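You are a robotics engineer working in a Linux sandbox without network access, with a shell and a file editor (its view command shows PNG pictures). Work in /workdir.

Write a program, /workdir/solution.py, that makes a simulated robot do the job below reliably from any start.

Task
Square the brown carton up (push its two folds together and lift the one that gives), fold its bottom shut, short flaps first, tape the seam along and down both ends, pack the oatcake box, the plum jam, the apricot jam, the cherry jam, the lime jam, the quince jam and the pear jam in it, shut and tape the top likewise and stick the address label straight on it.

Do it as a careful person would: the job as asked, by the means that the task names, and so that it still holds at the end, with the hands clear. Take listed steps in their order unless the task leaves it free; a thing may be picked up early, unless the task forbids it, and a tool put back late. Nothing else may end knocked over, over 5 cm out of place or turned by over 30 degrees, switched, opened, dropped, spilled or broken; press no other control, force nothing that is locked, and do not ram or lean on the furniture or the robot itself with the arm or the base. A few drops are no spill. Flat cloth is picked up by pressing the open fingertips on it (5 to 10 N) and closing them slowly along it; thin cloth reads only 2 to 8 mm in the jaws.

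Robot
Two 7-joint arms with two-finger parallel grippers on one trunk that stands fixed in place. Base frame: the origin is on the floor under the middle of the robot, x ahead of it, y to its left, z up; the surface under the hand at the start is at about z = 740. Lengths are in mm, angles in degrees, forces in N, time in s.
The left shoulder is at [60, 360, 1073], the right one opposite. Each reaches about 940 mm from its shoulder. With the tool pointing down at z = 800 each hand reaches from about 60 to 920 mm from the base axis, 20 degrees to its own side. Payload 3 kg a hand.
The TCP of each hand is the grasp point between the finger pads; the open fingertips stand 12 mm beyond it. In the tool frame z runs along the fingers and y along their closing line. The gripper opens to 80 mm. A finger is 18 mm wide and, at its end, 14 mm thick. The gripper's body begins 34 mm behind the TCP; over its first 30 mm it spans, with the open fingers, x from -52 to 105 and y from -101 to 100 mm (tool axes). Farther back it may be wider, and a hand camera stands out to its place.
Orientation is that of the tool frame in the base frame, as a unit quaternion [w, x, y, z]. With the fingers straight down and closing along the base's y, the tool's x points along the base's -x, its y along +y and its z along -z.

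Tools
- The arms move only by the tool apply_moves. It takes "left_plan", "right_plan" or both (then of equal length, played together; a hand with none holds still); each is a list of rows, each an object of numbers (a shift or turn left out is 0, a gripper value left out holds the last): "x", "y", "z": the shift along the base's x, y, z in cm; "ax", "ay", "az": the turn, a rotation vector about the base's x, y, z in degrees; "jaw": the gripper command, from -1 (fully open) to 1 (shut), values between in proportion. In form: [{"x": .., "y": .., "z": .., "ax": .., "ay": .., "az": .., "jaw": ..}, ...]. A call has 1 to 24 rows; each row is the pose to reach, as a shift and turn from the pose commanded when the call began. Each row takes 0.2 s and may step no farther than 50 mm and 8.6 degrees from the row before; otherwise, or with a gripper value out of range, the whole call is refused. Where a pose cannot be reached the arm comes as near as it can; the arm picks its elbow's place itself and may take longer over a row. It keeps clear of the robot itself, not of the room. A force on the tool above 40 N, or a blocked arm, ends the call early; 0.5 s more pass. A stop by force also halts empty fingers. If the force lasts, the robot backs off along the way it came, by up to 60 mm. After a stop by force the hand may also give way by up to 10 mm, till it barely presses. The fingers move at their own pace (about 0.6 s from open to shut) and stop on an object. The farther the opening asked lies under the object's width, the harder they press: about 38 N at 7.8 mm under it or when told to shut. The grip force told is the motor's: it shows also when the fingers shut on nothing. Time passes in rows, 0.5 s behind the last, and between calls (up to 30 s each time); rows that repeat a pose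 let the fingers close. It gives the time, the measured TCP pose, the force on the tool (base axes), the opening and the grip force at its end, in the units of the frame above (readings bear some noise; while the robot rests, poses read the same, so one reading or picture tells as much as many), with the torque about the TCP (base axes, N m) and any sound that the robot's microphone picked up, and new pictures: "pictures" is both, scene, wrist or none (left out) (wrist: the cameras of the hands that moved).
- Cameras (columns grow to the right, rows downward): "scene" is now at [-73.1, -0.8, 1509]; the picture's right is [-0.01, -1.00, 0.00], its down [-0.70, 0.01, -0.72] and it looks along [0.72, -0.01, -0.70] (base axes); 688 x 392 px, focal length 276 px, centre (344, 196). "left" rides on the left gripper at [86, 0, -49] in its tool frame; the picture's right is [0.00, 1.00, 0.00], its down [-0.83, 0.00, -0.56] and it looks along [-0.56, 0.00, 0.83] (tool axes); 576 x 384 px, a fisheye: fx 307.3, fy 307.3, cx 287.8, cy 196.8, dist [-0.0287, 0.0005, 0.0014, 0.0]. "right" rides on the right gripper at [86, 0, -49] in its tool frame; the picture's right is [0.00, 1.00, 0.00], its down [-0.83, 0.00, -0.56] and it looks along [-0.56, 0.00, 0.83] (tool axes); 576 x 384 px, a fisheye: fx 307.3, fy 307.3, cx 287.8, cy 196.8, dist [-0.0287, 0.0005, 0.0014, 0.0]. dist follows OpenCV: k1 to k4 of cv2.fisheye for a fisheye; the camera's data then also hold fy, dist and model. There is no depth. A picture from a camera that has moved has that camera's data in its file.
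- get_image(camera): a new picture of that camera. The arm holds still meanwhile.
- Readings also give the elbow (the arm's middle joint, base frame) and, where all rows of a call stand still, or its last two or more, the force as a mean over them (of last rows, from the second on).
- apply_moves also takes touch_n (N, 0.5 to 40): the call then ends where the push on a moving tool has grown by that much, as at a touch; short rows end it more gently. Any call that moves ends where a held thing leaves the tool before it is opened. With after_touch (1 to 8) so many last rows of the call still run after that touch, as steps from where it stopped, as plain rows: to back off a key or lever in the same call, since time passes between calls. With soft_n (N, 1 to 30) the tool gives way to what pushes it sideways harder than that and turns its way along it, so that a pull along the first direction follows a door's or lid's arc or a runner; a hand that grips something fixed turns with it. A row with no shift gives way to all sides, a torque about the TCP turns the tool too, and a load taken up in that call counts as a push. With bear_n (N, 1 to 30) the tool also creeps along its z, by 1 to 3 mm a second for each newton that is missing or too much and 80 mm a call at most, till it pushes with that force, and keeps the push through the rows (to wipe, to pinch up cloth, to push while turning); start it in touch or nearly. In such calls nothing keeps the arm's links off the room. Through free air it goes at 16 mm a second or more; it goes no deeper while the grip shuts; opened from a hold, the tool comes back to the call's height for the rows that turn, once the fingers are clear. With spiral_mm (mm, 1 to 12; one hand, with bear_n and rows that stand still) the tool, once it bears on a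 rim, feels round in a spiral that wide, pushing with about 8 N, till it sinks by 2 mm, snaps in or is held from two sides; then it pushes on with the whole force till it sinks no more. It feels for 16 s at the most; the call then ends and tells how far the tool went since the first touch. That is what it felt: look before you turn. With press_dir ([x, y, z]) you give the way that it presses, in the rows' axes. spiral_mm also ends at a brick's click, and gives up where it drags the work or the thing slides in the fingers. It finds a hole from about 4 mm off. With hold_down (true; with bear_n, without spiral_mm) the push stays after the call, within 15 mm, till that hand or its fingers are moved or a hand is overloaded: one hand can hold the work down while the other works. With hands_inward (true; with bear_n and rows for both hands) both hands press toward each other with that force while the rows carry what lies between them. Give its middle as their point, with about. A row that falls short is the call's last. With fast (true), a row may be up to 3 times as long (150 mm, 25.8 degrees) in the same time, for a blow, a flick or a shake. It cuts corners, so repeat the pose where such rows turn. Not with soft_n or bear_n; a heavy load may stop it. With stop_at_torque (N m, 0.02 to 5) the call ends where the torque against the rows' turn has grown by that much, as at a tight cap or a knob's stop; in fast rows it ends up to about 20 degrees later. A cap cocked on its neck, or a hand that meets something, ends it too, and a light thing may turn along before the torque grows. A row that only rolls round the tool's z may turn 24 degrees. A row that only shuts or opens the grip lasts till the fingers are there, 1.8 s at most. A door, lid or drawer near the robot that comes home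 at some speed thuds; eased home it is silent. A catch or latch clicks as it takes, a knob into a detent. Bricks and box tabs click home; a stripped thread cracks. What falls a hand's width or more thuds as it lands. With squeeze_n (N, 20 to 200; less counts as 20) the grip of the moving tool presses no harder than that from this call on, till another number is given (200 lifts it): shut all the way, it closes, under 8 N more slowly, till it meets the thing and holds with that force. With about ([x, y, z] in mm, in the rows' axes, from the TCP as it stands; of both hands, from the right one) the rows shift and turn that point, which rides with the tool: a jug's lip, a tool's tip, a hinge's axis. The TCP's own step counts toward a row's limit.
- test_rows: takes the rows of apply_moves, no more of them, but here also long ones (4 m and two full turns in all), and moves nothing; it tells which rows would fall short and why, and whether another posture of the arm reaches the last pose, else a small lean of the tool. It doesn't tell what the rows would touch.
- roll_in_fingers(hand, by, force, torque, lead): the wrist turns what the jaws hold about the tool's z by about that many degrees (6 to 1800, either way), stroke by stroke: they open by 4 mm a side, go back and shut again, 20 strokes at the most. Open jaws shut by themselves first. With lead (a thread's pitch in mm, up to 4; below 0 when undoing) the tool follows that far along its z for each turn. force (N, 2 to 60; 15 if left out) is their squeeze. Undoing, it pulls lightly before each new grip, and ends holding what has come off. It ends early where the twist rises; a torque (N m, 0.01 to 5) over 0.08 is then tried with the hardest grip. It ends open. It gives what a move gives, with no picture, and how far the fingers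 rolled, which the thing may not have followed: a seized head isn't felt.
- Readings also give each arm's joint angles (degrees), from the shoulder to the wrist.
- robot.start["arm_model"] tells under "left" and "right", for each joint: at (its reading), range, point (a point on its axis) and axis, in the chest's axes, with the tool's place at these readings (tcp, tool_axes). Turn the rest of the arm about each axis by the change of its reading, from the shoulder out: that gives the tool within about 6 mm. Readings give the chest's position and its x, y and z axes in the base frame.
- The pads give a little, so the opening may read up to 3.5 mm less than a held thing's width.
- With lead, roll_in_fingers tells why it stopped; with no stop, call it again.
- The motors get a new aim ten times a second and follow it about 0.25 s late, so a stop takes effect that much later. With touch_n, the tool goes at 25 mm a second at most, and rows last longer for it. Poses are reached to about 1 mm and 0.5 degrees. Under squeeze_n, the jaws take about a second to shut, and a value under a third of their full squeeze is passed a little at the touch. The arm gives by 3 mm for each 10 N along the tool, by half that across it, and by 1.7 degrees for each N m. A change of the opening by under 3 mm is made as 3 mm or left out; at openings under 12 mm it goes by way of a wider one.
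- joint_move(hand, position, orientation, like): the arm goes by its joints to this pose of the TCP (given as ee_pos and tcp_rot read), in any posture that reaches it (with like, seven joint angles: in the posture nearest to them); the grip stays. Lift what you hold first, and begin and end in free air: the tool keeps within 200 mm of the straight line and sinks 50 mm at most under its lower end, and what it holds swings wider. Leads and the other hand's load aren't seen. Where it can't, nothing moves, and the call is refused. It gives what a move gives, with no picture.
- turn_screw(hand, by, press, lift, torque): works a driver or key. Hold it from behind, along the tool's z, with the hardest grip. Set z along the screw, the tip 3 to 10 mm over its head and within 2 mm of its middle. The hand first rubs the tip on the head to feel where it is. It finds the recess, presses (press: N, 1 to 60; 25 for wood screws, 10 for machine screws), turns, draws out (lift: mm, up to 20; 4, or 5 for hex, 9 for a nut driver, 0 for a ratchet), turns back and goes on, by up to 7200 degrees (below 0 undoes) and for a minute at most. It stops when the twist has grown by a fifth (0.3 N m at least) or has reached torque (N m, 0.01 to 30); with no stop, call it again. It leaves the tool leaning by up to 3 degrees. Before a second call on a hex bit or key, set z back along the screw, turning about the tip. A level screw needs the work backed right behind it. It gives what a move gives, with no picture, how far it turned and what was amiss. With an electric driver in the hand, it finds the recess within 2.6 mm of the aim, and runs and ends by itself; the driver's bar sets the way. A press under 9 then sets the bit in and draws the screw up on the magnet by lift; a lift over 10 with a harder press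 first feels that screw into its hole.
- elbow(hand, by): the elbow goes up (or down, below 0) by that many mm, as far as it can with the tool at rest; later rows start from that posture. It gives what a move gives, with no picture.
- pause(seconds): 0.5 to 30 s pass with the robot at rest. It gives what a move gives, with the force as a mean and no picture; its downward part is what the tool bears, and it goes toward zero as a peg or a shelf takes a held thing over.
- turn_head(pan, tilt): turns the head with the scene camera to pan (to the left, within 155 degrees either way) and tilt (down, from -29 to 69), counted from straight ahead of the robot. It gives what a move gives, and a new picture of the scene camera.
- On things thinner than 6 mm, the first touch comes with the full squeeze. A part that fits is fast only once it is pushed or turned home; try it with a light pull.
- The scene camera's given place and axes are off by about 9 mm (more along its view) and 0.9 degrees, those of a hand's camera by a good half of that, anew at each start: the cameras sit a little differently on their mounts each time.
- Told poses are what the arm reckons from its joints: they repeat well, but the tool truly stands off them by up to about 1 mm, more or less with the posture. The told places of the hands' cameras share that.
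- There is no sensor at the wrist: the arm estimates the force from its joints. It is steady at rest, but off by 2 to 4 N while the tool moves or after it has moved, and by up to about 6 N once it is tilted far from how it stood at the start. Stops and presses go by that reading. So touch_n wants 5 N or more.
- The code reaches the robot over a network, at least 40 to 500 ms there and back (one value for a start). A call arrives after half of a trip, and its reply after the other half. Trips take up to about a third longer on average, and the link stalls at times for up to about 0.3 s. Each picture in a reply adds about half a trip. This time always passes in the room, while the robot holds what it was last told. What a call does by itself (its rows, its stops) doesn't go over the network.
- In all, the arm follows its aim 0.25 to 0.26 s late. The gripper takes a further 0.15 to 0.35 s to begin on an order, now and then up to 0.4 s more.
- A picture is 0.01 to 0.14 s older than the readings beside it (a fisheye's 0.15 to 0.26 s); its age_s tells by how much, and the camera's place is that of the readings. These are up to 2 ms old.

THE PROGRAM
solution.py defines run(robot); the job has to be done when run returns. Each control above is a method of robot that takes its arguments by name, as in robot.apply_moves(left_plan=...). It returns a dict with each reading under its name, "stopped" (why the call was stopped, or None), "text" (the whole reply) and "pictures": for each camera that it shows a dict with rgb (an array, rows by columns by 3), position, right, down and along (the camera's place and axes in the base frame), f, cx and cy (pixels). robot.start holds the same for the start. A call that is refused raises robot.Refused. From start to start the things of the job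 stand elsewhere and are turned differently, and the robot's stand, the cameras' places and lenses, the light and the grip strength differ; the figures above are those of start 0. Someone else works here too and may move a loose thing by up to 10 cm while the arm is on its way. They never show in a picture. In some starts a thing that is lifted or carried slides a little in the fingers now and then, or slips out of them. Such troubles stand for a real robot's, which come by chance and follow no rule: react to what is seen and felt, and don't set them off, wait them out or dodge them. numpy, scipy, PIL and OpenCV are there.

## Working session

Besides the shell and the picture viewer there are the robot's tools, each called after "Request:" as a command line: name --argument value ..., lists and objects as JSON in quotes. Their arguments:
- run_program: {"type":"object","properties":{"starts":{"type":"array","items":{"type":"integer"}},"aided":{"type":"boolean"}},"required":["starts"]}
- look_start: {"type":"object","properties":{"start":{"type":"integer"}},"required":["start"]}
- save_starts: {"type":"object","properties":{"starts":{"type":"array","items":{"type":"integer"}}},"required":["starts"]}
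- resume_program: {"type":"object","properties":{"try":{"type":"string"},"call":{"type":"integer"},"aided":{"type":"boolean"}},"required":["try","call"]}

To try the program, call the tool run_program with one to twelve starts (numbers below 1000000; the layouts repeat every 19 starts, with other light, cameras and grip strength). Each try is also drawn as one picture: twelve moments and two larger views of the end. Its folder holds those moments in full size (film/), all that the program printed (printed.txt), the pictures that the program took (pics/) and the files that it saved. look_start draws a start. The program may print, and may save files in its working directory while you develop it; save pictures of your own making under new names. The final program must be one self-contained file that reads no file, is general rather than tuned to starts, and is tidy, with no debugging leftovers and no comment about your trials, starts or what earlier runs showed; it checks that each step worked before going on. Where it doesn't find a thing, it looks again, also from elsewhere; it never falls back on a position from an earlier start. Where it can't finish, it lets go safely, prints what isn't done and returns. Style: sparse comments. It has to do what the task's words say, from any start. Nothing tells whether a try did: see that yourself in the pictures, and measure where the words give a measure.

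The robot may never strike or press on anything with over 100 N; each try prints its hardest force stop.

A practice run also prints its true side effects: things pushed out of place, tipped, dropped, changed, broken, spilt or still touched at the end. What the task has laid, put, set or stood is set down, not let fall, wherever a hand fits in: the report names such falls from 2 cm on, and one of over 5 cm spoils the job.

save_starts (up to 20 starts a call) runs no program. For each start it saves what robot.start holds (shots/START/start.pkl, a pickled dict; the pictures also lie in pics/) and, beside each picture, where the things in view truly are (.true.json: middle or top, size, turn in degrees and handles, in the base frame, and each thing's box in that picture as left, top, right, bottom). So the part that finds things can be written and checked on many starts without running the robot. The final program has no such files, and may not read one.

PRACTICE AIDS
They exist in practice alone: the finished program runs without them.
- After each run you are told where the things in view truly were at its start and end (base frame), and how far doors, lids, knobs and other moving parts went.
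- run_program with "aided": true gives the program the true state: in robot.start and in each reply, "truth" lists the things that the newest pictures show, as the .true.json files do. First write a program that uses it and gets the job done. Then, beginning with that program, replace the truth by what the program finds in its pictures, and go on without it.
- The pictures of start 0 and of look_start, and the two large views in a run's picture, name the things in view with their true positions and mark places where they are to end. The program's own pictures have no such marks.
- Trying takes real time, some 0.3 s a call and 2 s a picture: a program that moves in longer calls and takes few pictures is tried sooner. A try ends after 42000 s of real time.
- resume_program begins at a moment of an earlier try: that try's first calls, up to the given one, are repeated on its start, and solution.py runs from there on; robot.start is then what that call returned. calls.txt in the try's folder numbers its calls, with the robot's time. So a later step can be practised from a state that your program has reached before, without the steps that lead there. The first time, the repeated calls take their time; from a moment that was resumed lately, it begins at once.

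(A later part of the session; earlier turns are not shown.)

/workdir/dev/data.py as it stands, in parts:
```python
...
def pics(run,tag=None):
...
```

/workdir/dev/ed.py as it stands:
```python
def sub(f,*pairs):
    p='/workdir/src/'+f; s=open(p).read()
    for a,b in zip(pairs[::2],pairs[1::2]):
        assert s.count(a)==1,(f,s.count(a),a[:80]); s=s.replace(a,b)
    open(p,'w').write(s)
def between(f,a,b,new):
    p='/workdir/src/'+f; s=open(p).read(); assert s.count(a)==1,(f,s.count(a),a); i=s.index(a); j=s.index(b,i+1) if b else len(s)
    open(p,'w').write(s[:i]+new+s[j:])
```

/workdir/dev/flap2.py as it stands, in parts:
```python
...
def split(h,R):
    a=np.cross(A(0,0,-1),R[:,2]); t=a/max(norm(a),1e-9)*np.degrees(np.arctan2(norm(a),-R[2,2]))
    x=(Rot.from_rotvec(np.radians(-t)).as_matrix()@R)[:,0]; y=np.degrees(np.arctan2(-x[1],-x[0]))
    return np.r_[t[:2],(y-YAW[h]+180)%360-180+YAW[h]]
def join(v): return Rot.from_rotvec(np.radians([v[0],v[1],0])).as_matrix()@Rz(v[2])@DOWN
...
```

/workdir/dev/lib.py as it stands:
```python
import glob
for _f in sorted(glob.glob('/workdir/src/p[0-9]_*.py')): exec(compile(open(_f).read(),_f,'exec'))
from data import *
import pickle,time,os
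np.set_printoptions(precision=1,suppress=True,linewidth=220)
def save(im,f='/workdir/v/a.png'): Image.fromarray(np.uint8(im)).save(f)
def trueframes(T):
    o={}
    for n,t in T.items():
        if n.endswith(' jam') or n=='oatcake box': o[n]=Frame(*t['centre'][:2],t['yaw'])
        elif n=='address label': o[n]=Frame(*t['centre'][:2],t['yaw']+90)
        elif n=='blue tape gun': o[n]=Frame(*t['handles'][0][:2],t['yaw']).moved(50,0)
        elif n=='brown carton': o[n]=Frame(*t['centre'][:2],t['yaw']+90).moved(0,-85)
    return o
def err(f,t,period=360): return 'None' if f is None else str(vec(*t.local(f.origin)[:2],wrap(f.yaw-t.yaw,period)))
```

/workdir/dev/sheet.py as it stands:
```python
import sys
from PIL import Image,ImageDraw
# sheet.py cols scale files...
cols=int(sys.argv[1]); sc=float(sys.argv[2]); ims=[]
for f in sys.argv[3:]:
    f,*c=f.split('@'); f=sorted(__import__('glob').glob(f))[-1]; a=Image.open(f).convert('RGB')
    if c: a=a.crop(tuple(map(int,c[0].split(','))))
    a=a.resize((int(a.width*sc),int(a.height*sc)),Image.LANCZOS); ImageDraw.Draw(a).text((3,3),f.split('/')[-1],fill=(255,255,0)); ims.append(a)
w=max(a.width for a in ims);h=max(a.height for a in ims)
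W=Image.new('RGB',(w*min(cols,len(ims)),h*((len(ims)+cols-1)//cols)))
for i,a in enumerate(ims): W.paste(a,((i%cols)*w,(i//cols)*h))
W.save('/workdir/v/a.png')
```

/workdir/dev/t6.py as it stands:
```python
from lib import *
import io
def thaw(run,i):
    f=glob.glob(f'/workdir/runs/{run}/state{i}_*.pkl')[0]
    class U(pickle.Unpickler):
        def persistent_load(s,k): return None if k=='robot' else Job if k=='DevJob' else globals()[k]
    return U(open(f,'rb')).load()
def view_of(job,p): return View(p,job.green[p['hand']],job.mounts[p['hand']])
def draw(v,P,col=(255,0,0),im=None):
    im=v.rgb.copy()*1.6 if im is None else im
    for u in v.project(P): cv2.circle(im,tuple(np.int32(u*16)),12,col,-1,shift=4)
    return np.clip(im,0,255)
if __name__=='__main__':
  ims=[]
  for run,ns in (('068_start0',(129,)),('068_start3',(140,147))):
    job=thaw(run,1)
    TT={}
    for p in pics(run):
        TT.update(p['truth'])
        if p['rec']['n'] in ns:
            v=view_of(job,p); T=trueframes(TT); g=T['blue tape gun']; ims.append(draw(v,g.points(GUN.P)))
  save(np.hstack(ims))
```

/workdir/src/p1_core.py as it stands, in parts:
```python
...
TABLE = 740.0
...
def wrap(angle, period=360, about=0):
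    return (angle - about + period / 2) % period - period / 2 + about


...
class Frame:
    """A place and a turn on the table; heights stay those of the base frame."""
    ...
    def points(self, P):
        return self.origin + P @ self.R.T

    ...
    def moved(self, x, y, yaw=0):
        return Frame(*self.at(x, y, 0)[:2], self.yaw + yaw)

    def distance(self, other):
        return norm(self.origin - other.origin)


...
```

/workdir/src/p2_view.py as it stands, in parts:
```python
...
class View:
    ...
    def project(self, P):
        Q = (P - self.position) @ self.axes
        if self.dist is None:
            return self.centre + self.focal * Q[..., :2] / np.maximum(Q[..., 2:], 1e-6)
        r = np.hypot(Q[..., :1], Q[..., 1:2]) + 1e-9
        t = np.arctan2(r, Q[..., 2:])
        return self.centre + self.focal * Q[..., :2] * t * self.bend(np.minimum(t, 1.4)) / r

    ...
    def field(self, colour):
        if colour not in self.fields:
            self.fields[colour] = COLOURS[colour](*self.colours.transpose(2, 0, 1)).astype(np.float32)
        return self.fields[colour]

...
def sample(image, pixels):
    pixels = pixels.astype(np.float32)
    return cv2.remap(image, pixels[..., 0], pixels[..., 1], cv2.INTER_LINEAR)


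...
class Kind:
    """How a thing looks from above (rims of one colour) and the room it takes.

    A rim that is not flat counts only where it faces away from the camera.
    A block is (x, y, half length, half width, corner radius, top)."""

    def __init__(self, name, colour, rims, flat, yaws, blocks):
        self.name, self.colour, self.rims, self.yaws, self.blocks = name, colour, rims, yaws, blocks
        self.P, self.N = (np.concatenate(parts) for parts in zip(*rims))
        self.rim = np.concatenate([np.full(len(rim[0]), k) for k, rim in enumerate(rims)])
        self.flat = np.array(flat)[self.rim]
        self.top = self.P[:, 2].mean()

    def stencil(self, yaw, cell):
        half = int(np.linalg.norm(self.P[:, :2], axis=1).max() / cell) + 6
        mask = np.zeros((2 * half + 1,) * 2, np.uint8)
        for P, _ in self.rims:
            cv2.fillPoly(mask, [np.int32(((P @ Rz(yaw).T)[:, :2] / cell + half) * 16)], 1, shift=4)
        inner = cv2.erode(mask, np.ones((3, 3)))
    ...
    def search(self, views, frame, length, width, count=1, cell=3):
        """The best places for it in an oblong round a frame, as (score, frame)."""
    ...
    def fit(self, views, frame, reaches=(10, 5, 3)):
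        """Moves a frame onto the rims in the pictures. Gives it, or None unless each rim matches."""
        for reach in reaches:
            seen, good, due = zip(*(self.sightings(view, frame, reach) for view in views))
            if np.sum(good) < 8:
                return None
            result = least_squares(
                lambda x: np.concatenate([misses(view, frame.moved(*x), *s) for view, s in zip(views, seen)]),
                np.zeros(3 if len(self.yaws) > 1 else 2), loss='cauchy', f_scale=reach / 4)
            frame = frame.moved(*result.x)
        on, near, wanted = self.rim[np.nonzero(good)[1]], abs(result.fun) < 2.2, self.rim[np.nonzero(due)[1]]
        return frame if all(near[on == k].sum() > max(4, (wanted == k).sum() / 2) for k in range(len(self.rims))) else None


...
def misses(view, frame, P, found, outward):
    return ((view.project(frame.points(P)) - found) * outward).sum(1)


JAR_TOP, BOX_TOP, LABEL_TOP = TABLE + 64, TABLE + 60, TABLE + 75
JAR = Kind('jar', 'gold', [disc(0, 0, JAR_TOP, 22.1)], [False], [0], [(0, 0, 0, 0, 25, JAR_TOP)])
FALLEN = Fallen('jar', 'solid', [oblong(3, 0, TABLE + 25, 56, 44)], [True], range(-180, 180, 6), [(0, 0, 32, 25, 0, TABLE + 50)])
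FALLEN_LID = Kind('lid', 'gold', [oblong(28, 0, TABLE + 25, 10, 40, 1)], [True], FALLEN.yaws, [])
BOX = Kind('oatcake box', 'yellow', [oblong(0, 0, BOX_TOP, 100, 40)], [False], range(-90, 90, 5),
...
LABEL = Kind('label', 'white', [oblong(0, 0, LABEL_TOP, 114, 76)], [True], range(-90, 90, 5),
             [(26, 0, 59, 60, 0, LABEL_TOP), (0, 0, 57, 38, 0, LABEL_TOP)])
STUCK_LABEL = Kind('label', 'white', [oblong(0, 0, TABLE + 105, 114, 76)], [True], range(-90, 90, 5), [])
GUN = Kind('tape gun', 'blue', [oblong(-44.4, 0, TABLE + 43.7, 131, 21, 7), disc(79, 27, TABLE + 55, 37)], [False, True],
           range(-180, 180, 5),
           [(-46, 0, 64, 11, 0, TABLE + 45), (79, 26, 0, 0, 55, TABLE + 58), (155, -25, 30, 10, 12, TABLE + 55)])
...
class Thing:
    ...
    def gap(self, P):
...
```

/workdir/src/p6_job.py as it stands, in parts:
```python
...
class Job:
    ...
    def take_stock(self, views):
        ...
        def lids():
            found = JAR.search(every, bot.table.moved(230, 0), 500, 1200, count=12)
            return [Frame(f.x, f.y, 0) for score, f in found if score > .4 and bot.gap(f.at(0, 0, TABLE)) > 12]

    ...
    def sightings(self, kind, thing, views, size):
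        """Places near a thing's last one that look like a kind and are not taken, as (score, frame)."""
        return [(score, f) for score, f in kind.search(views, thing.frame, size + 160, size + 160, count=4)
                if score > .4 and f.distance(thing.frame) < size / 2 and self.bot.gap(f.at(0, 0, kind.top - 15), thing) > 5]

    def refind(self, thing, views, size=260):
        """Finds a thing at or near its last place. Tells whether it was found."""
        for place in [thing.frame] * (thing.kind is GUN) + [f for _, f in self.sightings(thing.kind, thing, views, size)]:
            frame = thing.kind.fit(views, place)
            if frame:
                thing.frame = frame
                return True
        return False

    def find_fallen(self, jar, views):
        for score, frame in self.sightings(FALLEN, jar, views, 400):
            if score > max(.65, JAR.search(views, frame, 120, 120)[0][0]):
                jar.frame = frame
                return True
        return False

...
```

```bash
cd /workdir/dev; python3 lg.py 094_start63 503 537 | cut -c1-150; python3 sheet.py 2 1 ../runs/094_start63/p53[0-3]_*.png ../runs/090_start64/p46[3-9]_left.png
```

```text
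503 apply begin:1582>travel:767>play:239 l[767 293 965]F[2 1 -2]w0 r[631 -202 991]F[-2 -2 2]w30 
504 apply begin:1582>travel:767>play:239 l[661 -33 996]F[2 -1 -1]w0 r[631 -202 991]F[-2 -2 -1]w30 
505 apply stick_label:1832>lay_label:1817>play:239 l[660 -33 955]F[2 0 1]w0 r[631 -202 991]F[-2 -2 0]w30 
506 apply stick_label:1832>lay_label:1819>play:239 l[668 3 875]F[2 -1 5]w0 r[631 -202 991]F[-1 -2 1]w30 
507 apply stick_label:1832>lay_label:1821>play:239 l[668 4 874]F[1 -1 5]w0 r[655 -68 874]F[0 -3 2]w30 
508 apply stick_label:1832>lay_label:1822>play:239 l[668 4 875]F[2 -2 5]w0 r[655 -68 860]F[-4 0 13]w31 
509 apply lay_label:1823>grip:273>play:239 l[668 4 875]F[2 -3 -2]w12 r[655 -68 860]F[-4 0 13]w31 
510 apply stick_label:1832>lay_label:1824>play:239 l[673 39 870]F[2 -2 1]w12 r[655 -68 860]F[-4 -1 13]w31 
511 apply stick_label:1832>lay_label:1825>play:239 l[678 64 935]F[2 -1 0]w12 r[655 -68 860]F[-4 -1 13]w31 
512 apply stick_label:1832>lay_label:1826>play:239 l[678 64 935]F[1 -1 0]w12 r[631 -201 990]F[1 -1 -1]w30 
513 apply inspect:1289>travel:767>play:239 l[660 218 1030]F[1 -1 -1]w80 r[574 -275 1030]F[-1 -1 0]w80 
514 pause inspect:1290>look:1197>rest:259 l[660 218 1030]F[1 -1 -1]w80 r[574 -275 1030]F[-1 -1 0]w80 
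515 get_i find_stuck_label:1846>inspect:1290>look:1198  
516 get_i find_stuck_label:1846>inspect:1290>look:1198  
516 CARTON top 2 guess (617.0, -28.6, -10.0) [90, 90, 90, 90] got (616.2, -28.5, -10.8) [114, 112, 86, 86] 0.74 true (618.0, -27.0, -9.9) [90, 90, 90,
517 apply stick_label:1837>travel:767>play:239 l[668 -3 886]F[1 0 0]w34 r[574 -275 1030]F[0 -1 1]w80 
518 apply stick_label:1839>play:239 l[668 -3 870]F[0 -1 0]w30 r[573 -275 1030]F[-1 -1 0]w80 
519 apply stick_label:1840>feel:279>play:239 l[668 -3 858]F[1 0 1]w30 r[574 -275 1030]F[-2 0 0]w80 row 4 (left hand): changed by as much as was asked
520 apply stick_label:1841>shift:269>play:239 l[668 -3 872]F[1 0 -1]w30 r[574 -275 1030]F[-2 -1 0]w80 
521 apply stick_label:1839>play:239 l[661 -40 869]F[1 0 0]w30 r[573 -275 1030]F[-2 -2 0]w80 
522 apply stick_label:1840>feel:279>play:239 l[662 -39 858]F[2 0 -1]w30 r[574 -275 1030]F[-1 -1 0]w80 row 4 (left hand): changed by as much as was ask
523 apply stick_label:1841>shift:269>play:239 l[661 -39 873]F[2 0 -3]w30 r[574 -275 1030]F[-1 -1 0]w80 
524 apply stick_label:1839>play:239 l[655 -76 869]F[1 0 0]w30 r[574 -275 1030]F[0 -2 1]w80 
525 apply stick_label:1840>feel:279>play:239 l[655 -76 858]F[1 0 0]w30 r[574 -275 1030]F[-1 -1 1]w80 row 4 (left hand): changed by as much as was aske
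526 apply stick_label:1841>shift:269>play:239 l[654 -77 872]F[1 1 0]w30 r[574 -275 1030]F[-1 -1 1]w80 
527 apply travel:765>glide:778>play:239 l[654 -77 892]F[1 0 0]w30 r[574 -275 1030]F[0 0 1]w80 
528 apply inspect:1289>travel:767>play:239 l[662 216 1030]F[1 0 -1]w80 r[569 -274 1030]F[-1 -2 -1]w80 
529 pause inspect:1290>look:1197>rest:259 l[662 215 1030]F[1 -1 -1]w80 r[569 -274 1030]F[-1 -2 -1]w80 
530 get_i find_stuck_label:1846>inspect:1290>look:1198  
531 get_i find_stuck_label:1846>inspect:1290>look:1198  
531 CARTON top 2 guess (616.2, -28.5, -10.8) [90, 90, 90, 90] got (616.5, -28.2, -10.3) [88, 96, 84, 84] 0.74 true (618.0, -27.0, -9.9) [90, 90, 90, 9
531 STEP 12 drawing the hands back wall 85
532 apply travel:758>change_posture:782>play:239 l[662 215 1030]F[1 0 -1]w80 r[569 -274 1030]F[-1 -2 -1]w80 
533 joint travel:758>change_posture:785>reposture:297 l[662 215 1030]F[1 0 0]w80 r[565 -330 1050]F[-2 0 -2]w80 
534 apply look_over:1432>travel:767>play:239 l[565 291 1050]F[2 1 0]w80 r[566 -330 1050]F[-2 0 0]w80 
535 pause look_over:1433>look:1197>rest:259 l[565 291 1050]F[2 1 0]w80 r[566 -330 1050]F[-2 0 0]w80 
536 get_i look_over:1433>look:1198  
537 get_i look_over:1433>look:1198  
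537 REFIND label False moved 0.0 err [-358.4  125.6  -80.1]
```

View /workdir/v/a.png

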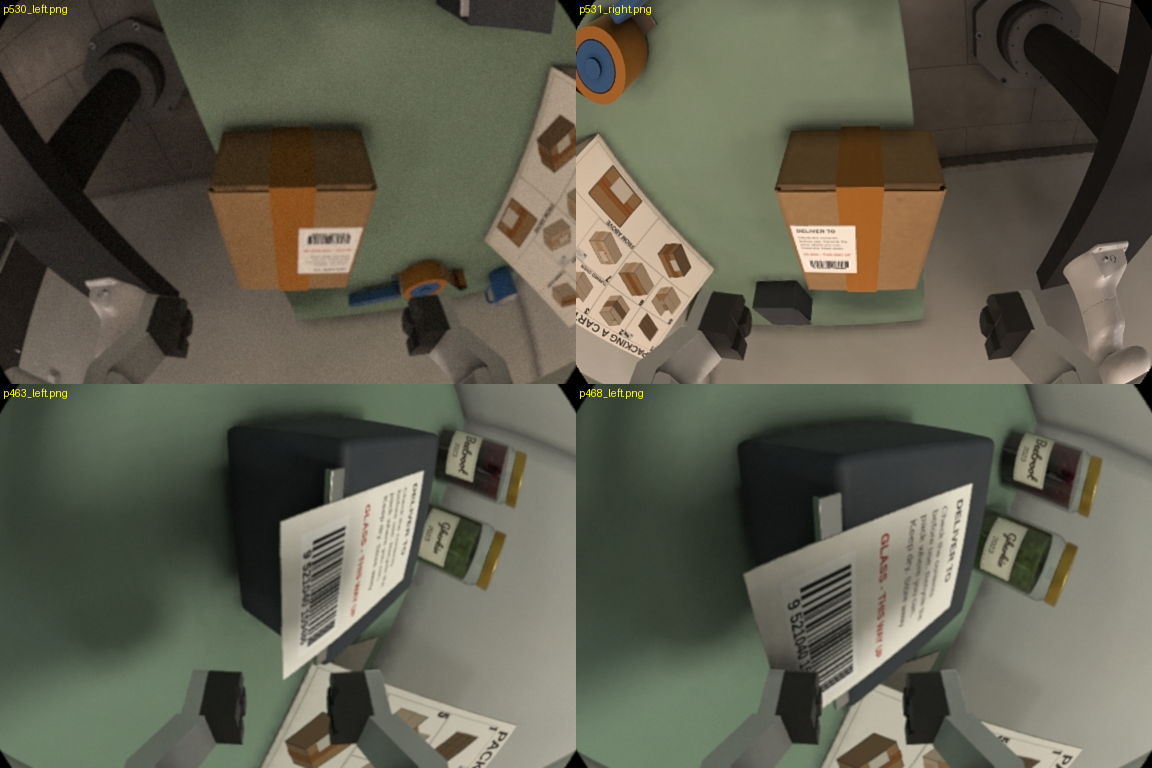

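```bash
cd /workdir/dev; cat data.py | head -40; cat > t54.py <<'E'
from t6 import *
import re
def cases():
    for f in sorted(glob.glob('/workdir/runs/0[789]*/state11_*.pkl')):
        run=f.split('/')[3]
        try: job=thaw(run,11)
        except Exception: continue
        try: true=re.search(r'address label middle \[(.*?)\], turned (.*?) ',open(f'/workdir/runs/{run}/printed.txt').read())
        except Exception: true=None
        for p in pics(run):
            if 'peel_label' in p['rec']['where']: yield run,job,p
if __name__=='__main__':
    ims=[]
    for run,job,p in cases():
        v=view_of(job,p); z=p['position'][2]
        if z>900: continue
        t=trueframes(p['truth']).get('address label')
        if t is None: print(run,'no truth'); continue
        t=Frame(t.x,t.y,wrap(t.yaw,180,job.bot.table.yaw))
        c=sample(v.colours,v.project(t.points(np.array([[(-54,-30,LABEL_TOP),(-54,30,LABEL_TOP),(-10,0,LABEL_TOP),(53,0,LABEL_TOP),(-63,0,LABEL_TOP),(0,-44,LABEL_TOP),(0,44,LABEL_TOP)]]))))[0]
        print(run,p['rec']['n'],'survey',err(job.label.frame,t,180),'direct',err(LABEL.fit([v],job.label.frame),t,180),' '.join('%.2f,%.2f,%.2f'%tuple(k) for k in c[[0,3,4,5,6]]))
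E
python3 t54.py 2>&1 | cut -c1-200
```

```text
import json,sys,glob,numpy as np,cv2
from PIL import Image
def log(run): return [json.loads(l) for l in open(f'/workdir/runs/{run}/log.jsonl')]
def pics(run,tag=None):
    out=[]
    for r in log(run):
        if r['call']=='get_image' and (tag is None or r['tag'].startswith(tag)):
            p=dict(r['pic']); p['rgb']=np.array(Image.open(f"/workdir/runs/{run}/{r['file']}").convert('RGB')); p['rec']=r; p['hand']=r['camera']
            p['truth']={t['name']:t for t in r.get('truth') or []}
            for k in ('position','right','down','along'): p[k]=np.array(p[k],float)
            out.append(p)
    return out
072_start0 398 survey [-0.9 -0.1 -0.2] direct [ 0.7 -0.7 -0.1] 0.17,0.11,0.49 0.17,0.11,0.35 -0.00,0.00,-0.04 0.14,0.16,-0.67 0.11,0.18,-0.69
072_start3 400 survey [ 0.4 -1.7  0. ] direct [ 1.1 -1.   0.4] 0.17,0.12,0.65 0.19,0.12,0.25 0.02,0.02,0.05 0.12,0.16,-0.52 0.09,0.22,-0.59
075_start10 530 survey [-0.6 -0.5 -0.3] direct [ 1.3 -1.1 -0.4] 0.16,0.12,0.63 0.18,0.10,0.32 0.00,0.03,0.04 0.14,0.13,-0.51 0.11,0.18,-0.60
075_start2 508 survey [-0.4 -2.7 -0.7] direct [ 1.8 -3.5 -0.5] 0.16,0.11,0.51 0.17,0.10,0.33 0.00,0.03,-0.75 0.16,0.14,0.24 0.11,0.19,-0.68
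075_start4 451 survey [0.4 0.3 0.3] direct [ 1.  -0.9  0.3] 0.17,0.12,0.52 0.17,0.11,0.31 0.05,0.17,-1.22 0.11,0.20,-0.67 0.11,0.21,-0.69
081_start18 475 survey [ 0.3 -0.   0.1] direct [ 1.3 -1.4  0. ] 0.16,0.12,0.70 0.18,0.10,0.30 0.02,0.05,-0.03 0.15,0.15,-0.30 0.12,0.19,-0.50
081_start6 456 survey [-0.7 -0.4 -0.3] direct [ 0.6 -2.1 -0. ] 0.17,0.11,0.63 0.17,0.11,0.46 -0.01,0.12,-1.20 0.14,0.13,-0.42 0.11,0.21,-0.64
082_start16 493 survey [ 0.3 -0.  -0.3] direct [ 1.3 -2.4 -0. ] 0.17,0.11,0.63 0.18,0.11,0.39 0.01,0.01,0.00 0.17,0.12,0.04 0.11,0.19,-0.58
082_start20 470 survey [-0.1 -1.  -0.1] direct [ 0.  -2.5 -0.2] 0.17,0.11,0.62 0.18,0.12,0.59 0.05,0.15,-1.11 0.11,0.17,-0.55 0.10,0.20,-0.57
082_start22 470 survey [-0.5 -0.8  0.4] direct [ 0.3 -1.1  0.4] 0.17,0.11,0.42 0.17,0.09,0.28 0.00,-0.01,-0.19 0.16,0.14,-0.70 0.11,0.18,-0.75
082_start26 489 survey [-0.1 -0.5 -0.4] direct [ 0.6 -1.1 -0.1] 0.18,0.11,0.62 0.18,0.10,0.44 0.01,0.02,-0.87 0.12,0.14,-0.60 0.13,0.23,-0.67
082_start27 503 survey [-1.4 -0.9  0.1] direct [-0.6 -1.4 -0.1] 0.17,0.12,0.60 0.17,0.12,0.58 -0.01,-0.00,0.05 0.13,0.18,-0.56 0.09,0.19,-0.64
082_start32 483 survey [-1.8  1.4 -0.3] direct [ 0.1 -3.7  0. ] 0.17,0.11,0.52 0.16,0.12,0.46 0.06,0.14,-1.45 0.17,0.14,0.23 0.11,0.17,-0.70
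082_start9 466 survey [-0.5  0.5  0. ] direct [ 0.3 -0.7  0.1] 0.17,0.12,0.62 0.17,0.11,0.45 0.01,0.05,-0.11 0.11,0.19,-0.59 0.12,0.21,-0.58
084_start21 493 survey [-1.1 -0.2 -0.4] direct [ 0.6  0.8 -0.3] 0.17,0.12,0.60 0.18,0.12,0.34 -0.00,0.00,0.04 0.11,0.20,-0.62 0.09,0.21,-0.62
084_start23 467 survey [ 0.5 -1.   0.2] direct [ 0.9 -2.2  0.2] 0.17,0.11,0.45 0.17,0.10,0.31 -0.00,0.11,-1.08 0.12,0.17,-0.82 0.11,0.17,-0.79
084_start29 461 survey [-0.7  0.9 -0.1] direct [ 0.2 -0.8  0.1] 0.17,0.12,0.72 0.17,0.11,0.50 0.01,0.05,-0.55 0.13,0.16,-0.34 0.11,0.21,-0.46
084_start33 471 survey [-1.3 -0.3 -0.2] direct [-0.2 -1.  -0.3] 0.17,0.12,0.54 0.16,0.12,0.56 0.01,0.02,-0.01 0.12,0.18,-0.66 0.11,0.19,-0.66
084_start36 527 survey [-0.8 -0.4  0.3] direct [ 1.6 -1.2  0.3] 0.17,0.13,0.56 0.18,0.07,0.09 0.00,0.02,-0.00 0.15,0.13,-0.27 0.13,0.22,-0.74
089_start46 525 survey [-1.1 -0.8  0. ] direct [-0.4 -0.8  0.1] 0.17,0.11,0.54 0.16,0.12,0.50 0.03,0.19,-1.25 0.12,0.18,-0.69 0.10,0.18,-0.67
089_start49 590 survey [-0.3 -3.2 -0. ] direct [ 0.5 -1.5  0.2] 0.17,0.13,0.62 0.18,0.10,0.32 0.07,0.16,-1.04 0.13,0.14,-0.45 0.13,0.22,-0.60
090_start48 455 survey [-0.3  0.2  0. ] direct [-0.2 -0.5  0. ] 0.17,0.12,0.64 0.16,0.10,0.52 0.00,0.04,-0.10 0.13,0.16,-0.51 0.10,0.18,-0.56
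090_start58 459 survey [-1.2 -1.6 -0.3] direct [-0.7 -2.3 -0.2] 0.17,0.11,0.50 0.17,0.11,0.48 0.03,0.14,-1.24 0.13,0.15,-0.55 0.12,0.21,-0.69
090_start59 466 survey [ 1.1 -0.3 -0.4] direct [ 3.2 -2.6 -0.1] 0.13,0.06,0.23 0.17,0.11,0.51 -0.00,0.00,0.12 0.16,0.14,0.34 0.11,0.19,-0.57
090_start60 464 survey [-0.7  0.5  0.3] direct [-0.1 -0.1  0.3] 0.18,0.12,0.51 0.17,0.12,0.46 0.00,0.02,-0.19 0.11,0.18,-0.79 0.10,0.18,-0.71
090_start63 496 survey [-0.  -0.6 -0.3] direct [ 2.  -1.7 -0.2] 0.16,0.11,0.52 0.19,0.10,0.37 0.00,0.01,0.06 0.15,0.15,0.04 0.12,0.20,-0.63
090_start64 463 survey [-0.2 -1.9 -0.4] direct None 0.17,0.11,0.49 0.18,0.10,0.23 0.03,0.05,-0.84 0.15,0.14,-0.35 0.11,0.20,-0.68
090_start64 468 survey [-0.2 -1.9 -0.4] direct [ 5.7 -1.3 -0.1] 0.12,0.06,-1.34 0.18,0.10,0.26 -0.00,-0.01,0.03 0.15,0.12,-0.31 0.10,0.20,-0.73
090_start64 473 survey [-0.2 -1.9 -0.4] direct None 0.18,0.11,0.48 0.18,0.10,0.25 0.00,-0.01,-0.10 0.15,0.13,-0.25 0.10,0.21,-0.63
090_start64 478 survey [-0.2 -1.9 -0.4] direct [ 6.1 -1.3 -0.2] 0.12,0.08,-1.34 0.18,0.10,0.21 -0.01,-0.01,0.00 0.15,0.13,-0.25 0.10,0.21,-0.75
090_start66 461 survey [ 0.5  0.1 -0.1] direct [ 1.7 -0.1  0.1] 0.16,0.11,0.51 0.18,0.11,0.21 -0.00,-0.01,0.02 0.13,0.18,-0.59 0.11,0.20,-0.68
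091_start50 534 survey [ 0.4 -0.9 -0.1] direct [ 1.5 -1.3  0.1] 0.17,0.12,0.48 0.18,0.11,0.20 -0.00,0.01,-0.09 0.15,0.14,-0.39 0.11,0.21,-0.74
094_start63 496 survey [-0.  -0.6 -0.3] direct [ 1.9 -1.9 -0.1] 0.17,0.12,0.52 0.19,0.11,0.40 0.00,-0.00,0.07 0.16,0.14,0.21 0.11,0.20,-0.62
```

```bash
cd /workdir/dev; cat > t55.py <<'E'
from t54 import *
ims=[]
for run,job,p in cases():
    v=view_of(job,p)
    if p['position'][2]>900: continue
    t=trueframes(p['truth']).get('address label'); t=Frame(t.x,t.y,wrap(t.yaw,180,job.bot.table.yaw))
    f=job.label.frame
    for reach in (10,5,3):
        s,good,due=LABEL.sightings(v,f,reach)
        r=least_squares(lambda x:misses(v,f.moved(*x),*s),np.zeros(3),loss='cauchy',f_scale=reach/4); f=f.moved(*r.x)
    side=np.round(np.degrees(np.arctan2(LABEL.N[:,1],LABEL.N[:,0]))/90).astype(int)%4
    near=np.zeros(len(good),bool); near[good]=abs(r.fun)<2.2
    sc,g=LABEL.search([v],job.label.frame,420,420)[0]
    print(run,p['rec']['n'],err(f,t,180),'share %.2f'%(near.sum()/due.sum()),[(int(near[side==k].sum()),int(good[side==k].sum()),int(due[side==k].sum())) for k in range(4)],'search %.2f'%sc,err(g,t,180))
    if run=='090_start64' and p['rec']['n']==463 or run=='090_start59': ims+=[draw(v,f.points(LABEL.P),im=v.rgb.copy()),np.dstack([v.field('white')*255]*3)]
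save(np.vstack([np.hstack(ims[:2]),np.hstack(ims[2:])]))
E
python3 t55.py 2>&1 | cut -c1-200 | tail -22
```

```text
082_start27 503 [-0.6 -1.4 -0.1] share 1.00 [(14, 14, 14), (22, 22, 22), (15, 15, 15), (22, 22, 22)] search 0.91 [ 1.6 -0.9  0.1]
082_start32 483 [ 0.1 -3.7  0. ] share 0.86 [(0, 0, 0), (19, 19, 22), (11, 11, 15), (13, 13, 13)] search 0.89 [ 4.2 -4.6 -0.3]
082_start9 466 [ 0.3 -0.7  0.1] share 1.00 [(15, 15, 15), (22, 22, 22), (15, 15, 15), (22, 22, 22)] search 0.89 [ 2.5 -2.5  0. ]
084_start21 493 [ 0.6  0.8 -0.3] share 0.81 [(2, 15, 15), (22, 22, 22), (15, 15, 15), (21, 22, 22)] search 0.88 [ 4.9 -0.2 -0.4]
084_start23 467 [ 0.9 -2.2  0.2] share 0.85 [(13, 13, 13), (18, 18, 22), (8, 8, 15), (21, 21, 21)] search 0.81 [ 3.5 -4.   0.2]
084_start29 461 [ 0.2 -0.8  0.1] share 0.77 [(0, 9, 9), (22, 22, 22), (15, 15, 15), (13, 18, 19)] search 0.92 [ 2.3 -2.1 -0.1]
084_start33 471 [-0.2 -1.  -0.3] share 0.97 [(11, 11, 11), (22, 22, 22), (13, 13, 15), (20, 20, 20)] search 0.86 [ 1.7 -0.3 -0.2]
084_start36 527 [ 1.6 -1.2  0.3] share 0.67 [(0, 6, 6), (22, 22, 22), (13, 13, 15), (5, 17, 17)] search 0.85 [ 5.2 -3.4  0.3]
089_start46 525 [-0.4 -0.8  0.1] share 0.91 [(15, 15, 15), (21, 21, 22), (9, 9, 15), (22, 22, 22)] search 0.88 [ 1.9 -0.8  0. ]
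089_start49 590 [ 0.5 -1.5  0.2] share 0.70 [(0, 15, 15), (22, 22, 22), (15, 15, 15), (15, 22, 22)] search 0.88 [ 2.7 -3.2 -0. ]
090_start48 455 [-0.2 -0.5  0. ] share 1.00 [(8, 8, 8), (22, 22, 22), (15, 15, 15), (18, 18, 18)] search 0.91 [ 2.7 -2.8  0. ]
090_start58 459 [-0.7 -2.3 -0.2] share 0.77 [(5, 15, 15), (21, 21, 22), (9, 9, 15), (22, 22, 22)] search 0.86 [ 1.8 -4.6 -0.3]
090_start59 466 [ 3.2 -2.6 -0.1] share 0.65 [(0, 8, 8), (22, 22, 22), (15, 15, 15), (3, 17, 17)] search 0.91 [ 7.1 -6.4 -0.4]
090_start60 464 [-0.1 -0.1  0.3] share 0.91 [(15, 15, 15), (22, 22, 22), (8, 8, 15), (22, 22, 22)] search 0.81 [ 2.3 -2.5  0.3]
090_start63 496 [ 2.  -1.7 -0.2] share 0.68 [(0, 6, 6), (22, 22, 22), (15, 15, 15), (4, 17, 17)] search 0.89 [ 5.9 -3.6 -0.3]
090_start64 463 [ 1.5 -1.1 -0.3] share 0.49 [(0, 12, 12), (22, 22, 22), (10, 10, 15), (2, 20, 20)] search 0.82 [ 5.8 -1.9 -0.4]
090_start64 468 [ 5.7 -1.3 -0.1] share 0.52 [(15, 15, 15), (21, 21, 22), (0, 0, 10), (0, 20, 22)] search 0.66 [11.8 -4.9 -0.4]
090_start64 473 [ 1.4 -1.3 -0.4] share 0.45 [(0, 14, 14), (22, 22, 22), (11, 11, 15), (0, 22, 22)] search 0.83 [ 5.8 -1.9 -0.4]
090_start64 478 [ 6.1 -1.3 -0.2] share 0.51 [(15, 15, 15), (21, 21, 22), (0, 0, 11), (0, 20, 22)] search 0.65 [11.8 -4.9 -0.4]
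090_start66 461 [ 1.7 -0.1  0.1] share 0.77 [(4, 7, 7), (22, 22, 22), (15, 15, 15), (6, 17, 17)] search 0.88 [ 6.5 -2.9 -0.1]
091_start50 534 [ 1.5 -1.3  0.1] share 0.63 [(4, 13, 13), (19, 19, 22), (9, 9, 15), (13, 21, 21)] search 0.85 [ 6.4 -3.9 -0.1]
094_start63 496 [ 1.9 -1.9 -0.1] share 0.70 [(0, 4, 4), (22, 22, 22), (15, 15, 15), (3, 16, 16)] search 0.89 [ 5.9 -3.6 -0.3]
```

View /workdir/v/a.png

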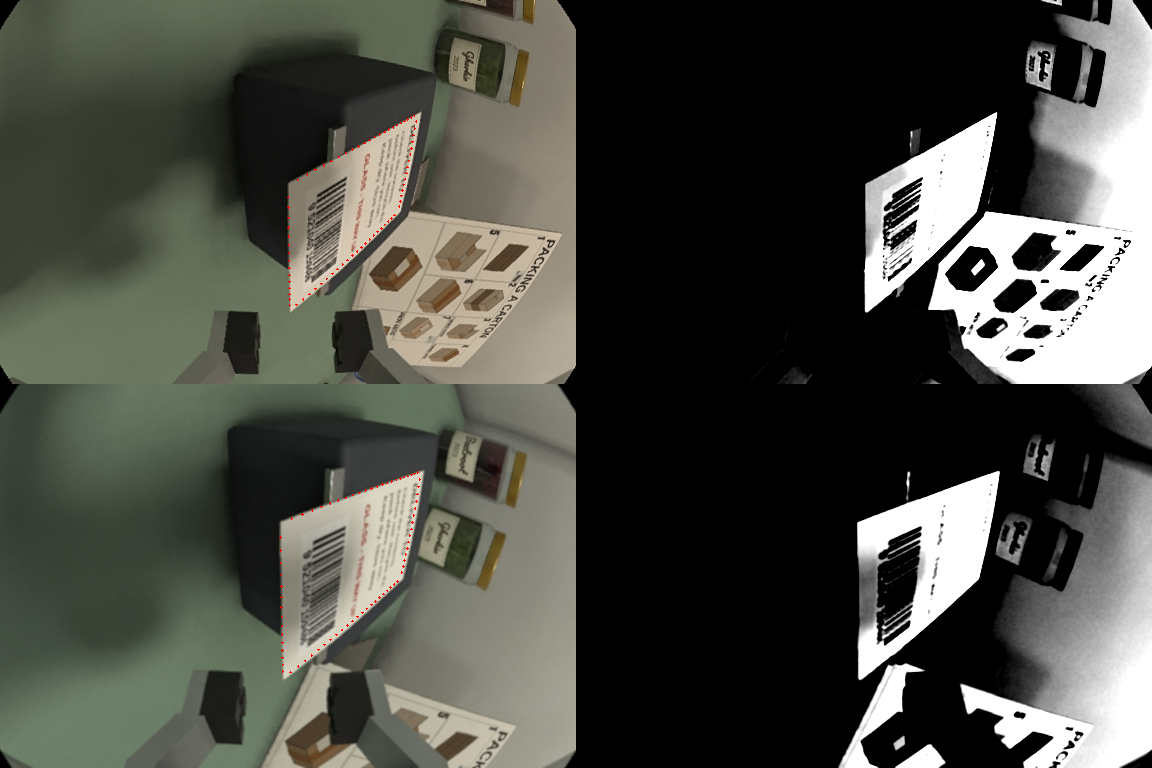

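```bash
cd /workdir/dev; python3 lg.py 090_start64 459 470 | cut -c1-170; python3 - <<'E'
from t54 import *
job=thaw('090_start64',11)
for p in pics('090_start64'):
    if p['rec']['n']==463:
        v=view_of(job,p); t=job.label.frame
        for sc,g in LABEL.search([v],t,420,420,count=4): print(round(sc,2),err(g,t,180),err(LABEL.fit([v],g),t,180))
E
```

```text
459 get_i tape:1678>inspect:1276>look:1184  
459 CARTON top 2 guess (617.9, -27.2, -10.5) [90, 90, 90, 90] got (617.8, -25.9, -10.3) [96, 90, 86, 86] 0.85 true (618.0, -26.5, -10.4) [90, 90, 90, 90] [89.9]
459 STEP 11 sticking the label on wall 1058
460 apply peel_label:1779>travel:764>play:236 l[809 246 905]F[-4 0 0]w26 r[572 -273 1030]F[0 -1 -3]w80 
461 apply stick_label:1796>peel_label:1780>play:236 l[818 251 844]F[-1 -3 -1]w26 r[572 -273 1030]F[0 0 -2]w80 
462 pause peel_label:1781>look:1183>rest:256 l[818 251 844]F[-1 -3 -1]w26 r[572 -273 1030]F[0 0 -2]w80 
463 get_i stick_label:1796>peel_label:1781>look:1184  
463 REFIND label True moved 38.0 err [37.7 -1.3 -0.1]
464 apply travel:762>glide:775>play:236 l[818 252 885]F[-1 0 0]w26 r[572 -273 1030]F[0 -1 -2]w80 
465 apply peel_label:1779>travel:764>play:236 l[842 267 906]F[-2 0 0]w26 r[572 -273 1030]F[0 0 -3]w80 
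466 apply stick_label:1796>peel_label:1780>play:236 l[851 270 845]F[0 -1 -1]w26 r[572 -273 1030]F[0 0 -1]w80 
467 pause peel_label:1781>look:1183>rest:256 l[851 271 845]F[0 -1 -1]w26 r[572 -273 1030]F[0 0 -1]w80 
468 get_i stick_label:1796>peel_label:1781>look:1184  
468 REFIND label True moved 32.0 err [ 5.7 -1.3 -0.1]
469 apply travel:762>glide:775>play:236 l[851 270 885]F[-2 -1 0]w26 r[572 -273 1030]F[0 0 -1]w80 
470 apply peel_label:1779>travel:764>play:236 l[814 249 905]F[0 -2 0]w26 r[572 -273 1030]F[0 0 -1]w80 
0.82 [ 6. -0.  0.] None
0.5 [48. -3. -5.] [37.9  0.9  0.3]
0.38 [ -39. -117.   55.] [ -31.1 -116.1   60.7]
0.31 [-36.  -0.   0.] None
```

```bash
cd /workdir/dev; cat > e.py <<'E'
from ed import *
sub('p2_view.py','''    A block is (x, y, half length, half width, corner radius, top)."""

    def __init__(self, name, colour, rims, flat, yaws, blocks):
        self.name, self.colour, self.rims, self.yaws, self.blocks = name, colour, rims, yaws, blocks
''','''    A block is (x, y, half length, half width, corner radius, top).
    It is found where a share of each rim lies within some pixels of an edge."""

    def __init__(self, name, colour, rims, flat, yaws, blocks, share=.5, within=2.2):
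        self.name, self.colour, self.rims, self.yaws, self.blocks = name, colour, rims, yaws, blocks
        self.share, self.within = share, within
''','''        on, near, wanted = self.rim[np.nonzero(good)[1]], abs(result.fun) < 2.2, self.rim[np.nonzero(due)[1]]
        return frame if all(near[on == k].sum() > max(4, (wanted == k).sum() / 2) for k in range(len(self.rims))) else None
''','''        matched, wanted = self.rim[np.nonzero(good)[1]][abs(result.fun) < self.within], self.rim[np.nonzero(due)[1]]
        if all((matched == k).sum() > max(4, (wanted == k).sum() * self.share) for k in range(len(self.rims))):
            return frame
        return None
''','''(0, 0, 57, 38, 0, LABEL_TOP)])''','''(0, 0, 57, 38, 0, LABEL_TOP)], share=.66, within=6)''')
sub('p6_job.py','''[thing.frame] * (thing.kind is GUN) +''','''[thing.frame] * (thing.kind in (GUN, LABEL)) +''')
E
python3 e.py; cat > t56.py <<'E'
from t54 import *
def share(views,f):
    for reach in (10,5,3):
        s,good,due=zip(*(LABEL.sightings(v,f,reach) for v in views))
        if np.sum(good)<8: return 0
        r=least_squares(lambda x:np.concatenate([misses(v,f.moved(*x),*k) for v,k in zip(views,s)]),np.zeros(3),loss='cauchy',f_scale=reach/4); f=f.moved(*r.x)
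    return (abs(r.fun)<6).sum()/np.sum(due)
close=[];wrong=[];gone=[];sv=[]
for run,job,p in cases():
    v=view_of(job,p); f=job.label.frame
    if p['position'][2]>900: gone.append(share([v],f)); continue
    if '64' in run and p['rec']['n'] in (468,478): continue
    close.append(share([v],f))
    wrong.append(max([0]+[share([v],g) for sc,g in LABEL.search([v],f,420,420,count=4) if sc>.4 and g.distance(f)>15]))
print('close',np.sort(close).round(2).tolist()); print('wrong',np.sort(wrong).round(2).tolist()[-8:]); print('gone',np.sort(gone).round(2).tolist()[-5:])
for f in sorted(glob.glob('/workdir/runs/0[789]*/state1_*.pkl')):
    run=f.split('/')[3]
    try: job=thaw(run,1)
    except Exception: continue
    sv.append(share([view_of(job,p) for p in pics(run,'looking')],job.label.frame))
print('survey',np.sort(sv).round(2).tolist())
E
python3 t56.py
```

```text
close [0.85, 0.86, 0.87, 0.87, 0.88, 0.91, 0.91, 0.91, 0.91, 0.93, 0.95, 0.96, 0.97, 0.97, 0.98, 0.99, 1.0, 1.0, 1.0, 1.0, 1.0, 1.0, 1.0, 1.0, 1.0, 1.0, 1.0, 1.0, 1.0, 1.0, 1.0]
wrong [0.91, 1.0, 1.0, 1.0, 1.0, 1.0, 1.0, 1.0]
gone [0, 0, 0, 0, 0]Traceback (most recent call last):
  File "/workdir/dev/t56.py", line 20, in <module>
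    sv.append(share([view_of(job,p) for p in pics(run,'looking')],job.label.frame))
              ~~~~~^^^^^^^^^^^^^^^^^^^^^^^^^^^^^^^^^^^^^^^^^^^^^^^^^^^^^^^^^^^^^^^
  File "/workdir/dev/t56.py", line 4, in share
    s,good,due=zip(*(LABEL.sightings(v,f,reach) for v in views))
    ^^^^^^^^^^
ValueError: not enough values to unpack (expected 3, got 0)
```

```bash
cd /workdir/dev; python3 - <<'E'
s=open('t56.py').read()
s=s.replace("    return (abs(r.fun)<6).sum()/np.sum(due)","    global last; last=f,int(np.sum(due))\n    return (abs(r.fun)<6).sum()/np.sum(due)")
s=s.replace("wrong.append(max([0]+[share([v],g) for sc,g in LABEL.search([v],f,420,420,count=4) if sc>.4 and g.distance(f)>15]))",
"""for sc,g in LABEL.search([v],f,420,420,count=4):
        if sc>.4 and g.distance(f)>15:
            k=share([v],g); wrong.append(k)
            if k>.6: print(run,round(sc,2),round(k,2),err(last[0],f,180),last[1])""")
s=s.replace("    sv.append(","    if pics(run,'looking'): sv.append(")
open('t56.py','w').write(s)
E
python3 t56.py
```

```text
072_start0 0.47 0.76 [36.9 -0.4  0.3] 50
072_start3 0.49 0.79 [36.5  1.   0.6] 48
072_start3 0.44 1.0 [   3.2 -113.4   87.1] 21
075_start10 0.49 0.74 [37.8 -0.6  0.3] 50
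075_start2 0.52 1.0 [ 84.  -96.6  -0.1] 10
075_start2 0.52 0.72 [38.5 -0.6  0.5] 58
075_start4 0.45 0.78 [35.9 -1.   0.2] 49
081_start18 0.49 0.73 [36.4 -1.4  0.2] 49
081_start6 0.52 1.0 [ 82.7 -95.9   0.7] 11
082_start16 0.49 0.74 [36.8 -2.2  0.4] 50
082_start20 0.54 1.0 [ 85.2 -95.9   0.3] 14
082_start20 0.49 0.68 [35.1 -1.6  0.2] 65
082_start22 0.47 0.65 [54.3 -0.1  0.4] 46
082_start26 0.5 0.8 [36.2 -0.4  0.6] 50
082_start26 0.4 0.75 [ -31.3 -116.6   60.9] 28
082_start27 0.48 0.75 [35.4 -0.6  0.2] 52
082_start32 0.46 0.83 [37.2 -5.   0.2] 35
082_start9 0.51 0.75 [35.9 -1.1  0.3] 53
084_start21 0.49 1.0 [ 81.8 -94.8  -0.2] 9
084_start21 0.49 0.72 [37.4  1.1  0.3] 54
084_start23 0.44 0.84 [35.6 -1.2  0.1] 50
084_start29 0.51 0.73 [36.6 -1.5  0.5] 45
084_start33 0.5 0.74 [35.7 -0.6  0.2] 47
084_start36 0.51 0.91 [38.6 -0.7  0.5] 43
089_start46 0.48 1.0 [ 82.5 -93.9   1.3] 10
089_start46 0.48 0.72 [35.6  0.1  0.2] 57
089_start49 0.52 0.75 [36.7  1.9  0.4] 53
090_start48 0.5 0.76 [35.6 -0.6  0.4] 45
090_start58 0.51 0.62 [35.9 -0.5  0.3] 69
090_start58 0.5 1.0 [ 87.3 -95.4   0.2] 15
090_start59 0.51 0.84 [38.5 -2.   0.7] 44
090_start60 0.49 0.71 [35.7 -0.5  0.3] 62
090_start63 0.52 0.79 [38.3 -0.9  0.6] 42
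090_start64 0.5 0.89 [37.9  0.9  0.3] 47
090_start64 0.5 0.67 [56.2  0.9  0.4] 43
090_start66 0.48 0.81 [37.  -0.   0.4] 43
091_start50 0.48 0.8 [36.8 -0.3  0.3] 50
094_start63 0.51 0.8 [38.2 -0.9  0.7] 40
close [0.85, 0.86, 0.87, 0.87, 0.88, 0.91, 0.91, 0.91, 0.91, 0.93, 0.95, 0.96, 0.97, 0.97, 0.98, 0.99, 1.0, 1.0, 1.0, 1.0, 1.0, 1.0, 1.0, 1.0, 1.0, 1.0, 1.0, 1.0, 1.0, 1.0, 1.0]
wrong [0.91, 1.0, 1.0, 1.0, 1.0, 1.0, 1.0, 1.0]
gone [0, 0, 0, 0, 0]
survey [0.95, 0.95, 0.95, 0.96, 0.97, 0.97, 0.97, 0.97, 0.97, 0.97, 0.97, 0.97, 0.97, 0.97, 0.97, 0.97, 0.97, 0.97, 0.97, 0.98, 0.98, 0.98, 0.98, 0.98, 0.98, 0.98, 0.98, 0.98, 0.98, 0.98, 0.98, 0.98, 0.98, 0.98, 0.98, 0.98, 0.98, 0.98, 0.98, 0.98, 0.98, 0.98, 0.98, 0.98, 0.98, 0.98, 0.98, 0.98, 0.98, 0.98, 0.99, 0.99, 0.99, 0.99, 0.99, 0.99, 0.99, 0.99, 1.0, 1.0]
```

```bash
cd /workdir/dev; cat > e.py <<'E'
from ed import *
sub('p2_view.py','''    It is found where a share of each rim lies within some pixels of an edge."""''',
'''    It is found where it has the least score and half of each rim lies within some pixels of an edge."""''',
'blocks, share=.5, within=2.2):','blocks, least=.4, within=2.2):','self.share, self.within = share, within','self.least, self.within = least, within',
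'(wanted == k).sum() * self.share)','(wanted == k).sum() / 2)','share=.66, within=6','least=.6, within=6',
'''[(0, 0, 32, 25, 0, TABLE + 50)])''','''
                [(0, 0, 32, 25, 0, TABLE + 50)], least=.65)''')
sub('p2_view.py','range(-180, 180, 6), \n','range(-180, 180, 6),\n')
sub('p6_job.py','''[thing.frame] * (thing.kind in (GUN, LABEL)) +''','''[thing.frame] * (thing.kind is GUN) +''',
'if score > .4 and f.distance(thing.frame)','if score > kind.least and f.distance(thing.frame)',
'if score > max(.65, JAR.search(views, frame, 120, 120)[0][0]):','if score > JAR.search(views, frame, 120, 120)[0][0]:',
'if score > .4 and bot.gap(f.at','if score > JAR.least and bot.gap(f.at')
E
python3 e.py; python3 - <<'E'
from t54 import *
o=[]
for run,job,p in cases():
    v=view_of(job,p); f=job.label.frame; ok=job.refind(job.label,[v]); 
    o.append((p['position'][2]>900, ok, round(job.label.frame.distance(f),1))); job.label.frame=f
print([x[1:] for x in o if not x[0]]); print([x[1:] for x in o if x[0]])
E
```

```text
[(True, 1.7), (True, 1.0), (True, 2.0), (True, 2.4), (True, 1.2), (True, 1.7), (True, 2.1), (True, 2.5), (True, 1.5), (True, 0.9), (True, 0.9), (True, 0.9), (True, 5.5), (True, 1.4), (True, 1.9), (True, 1.3), (True, 1.9), (True, 1.2), (True, 2.6), (True, 0.6), (True, 1.9), (True, 0.7), (True, 0.8), (True, 3.1), (True, 0.9), (True, 2.3), (True, 1.9), (True, 6.0), (True, 1.7), (True, 6.4), (True, 1.2), (True, 1.2), (True, 2.3)]
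[(False, 0.0), (False, 0.0), (False, 0.0), (False, 0.0), (False, 0.0), (False, 0.0), (False, 0.0), (False, 0.0), (False, 0.0), (False, 0.0), (False, 0.0), (False, 0.0), (False, 0.0), (False, 0.0), (False, 0.0), (False, 0.0), (False, 0.0), (False, 0.0), (False, 0.0), (False, 0.0), (False, 0.0), (False, 0.0), (False, 0.0), (False, 0.0), (False, 0.0), (False, 0.0), (False, 0.0), (False, 0.0), (False, 0.0)]
```

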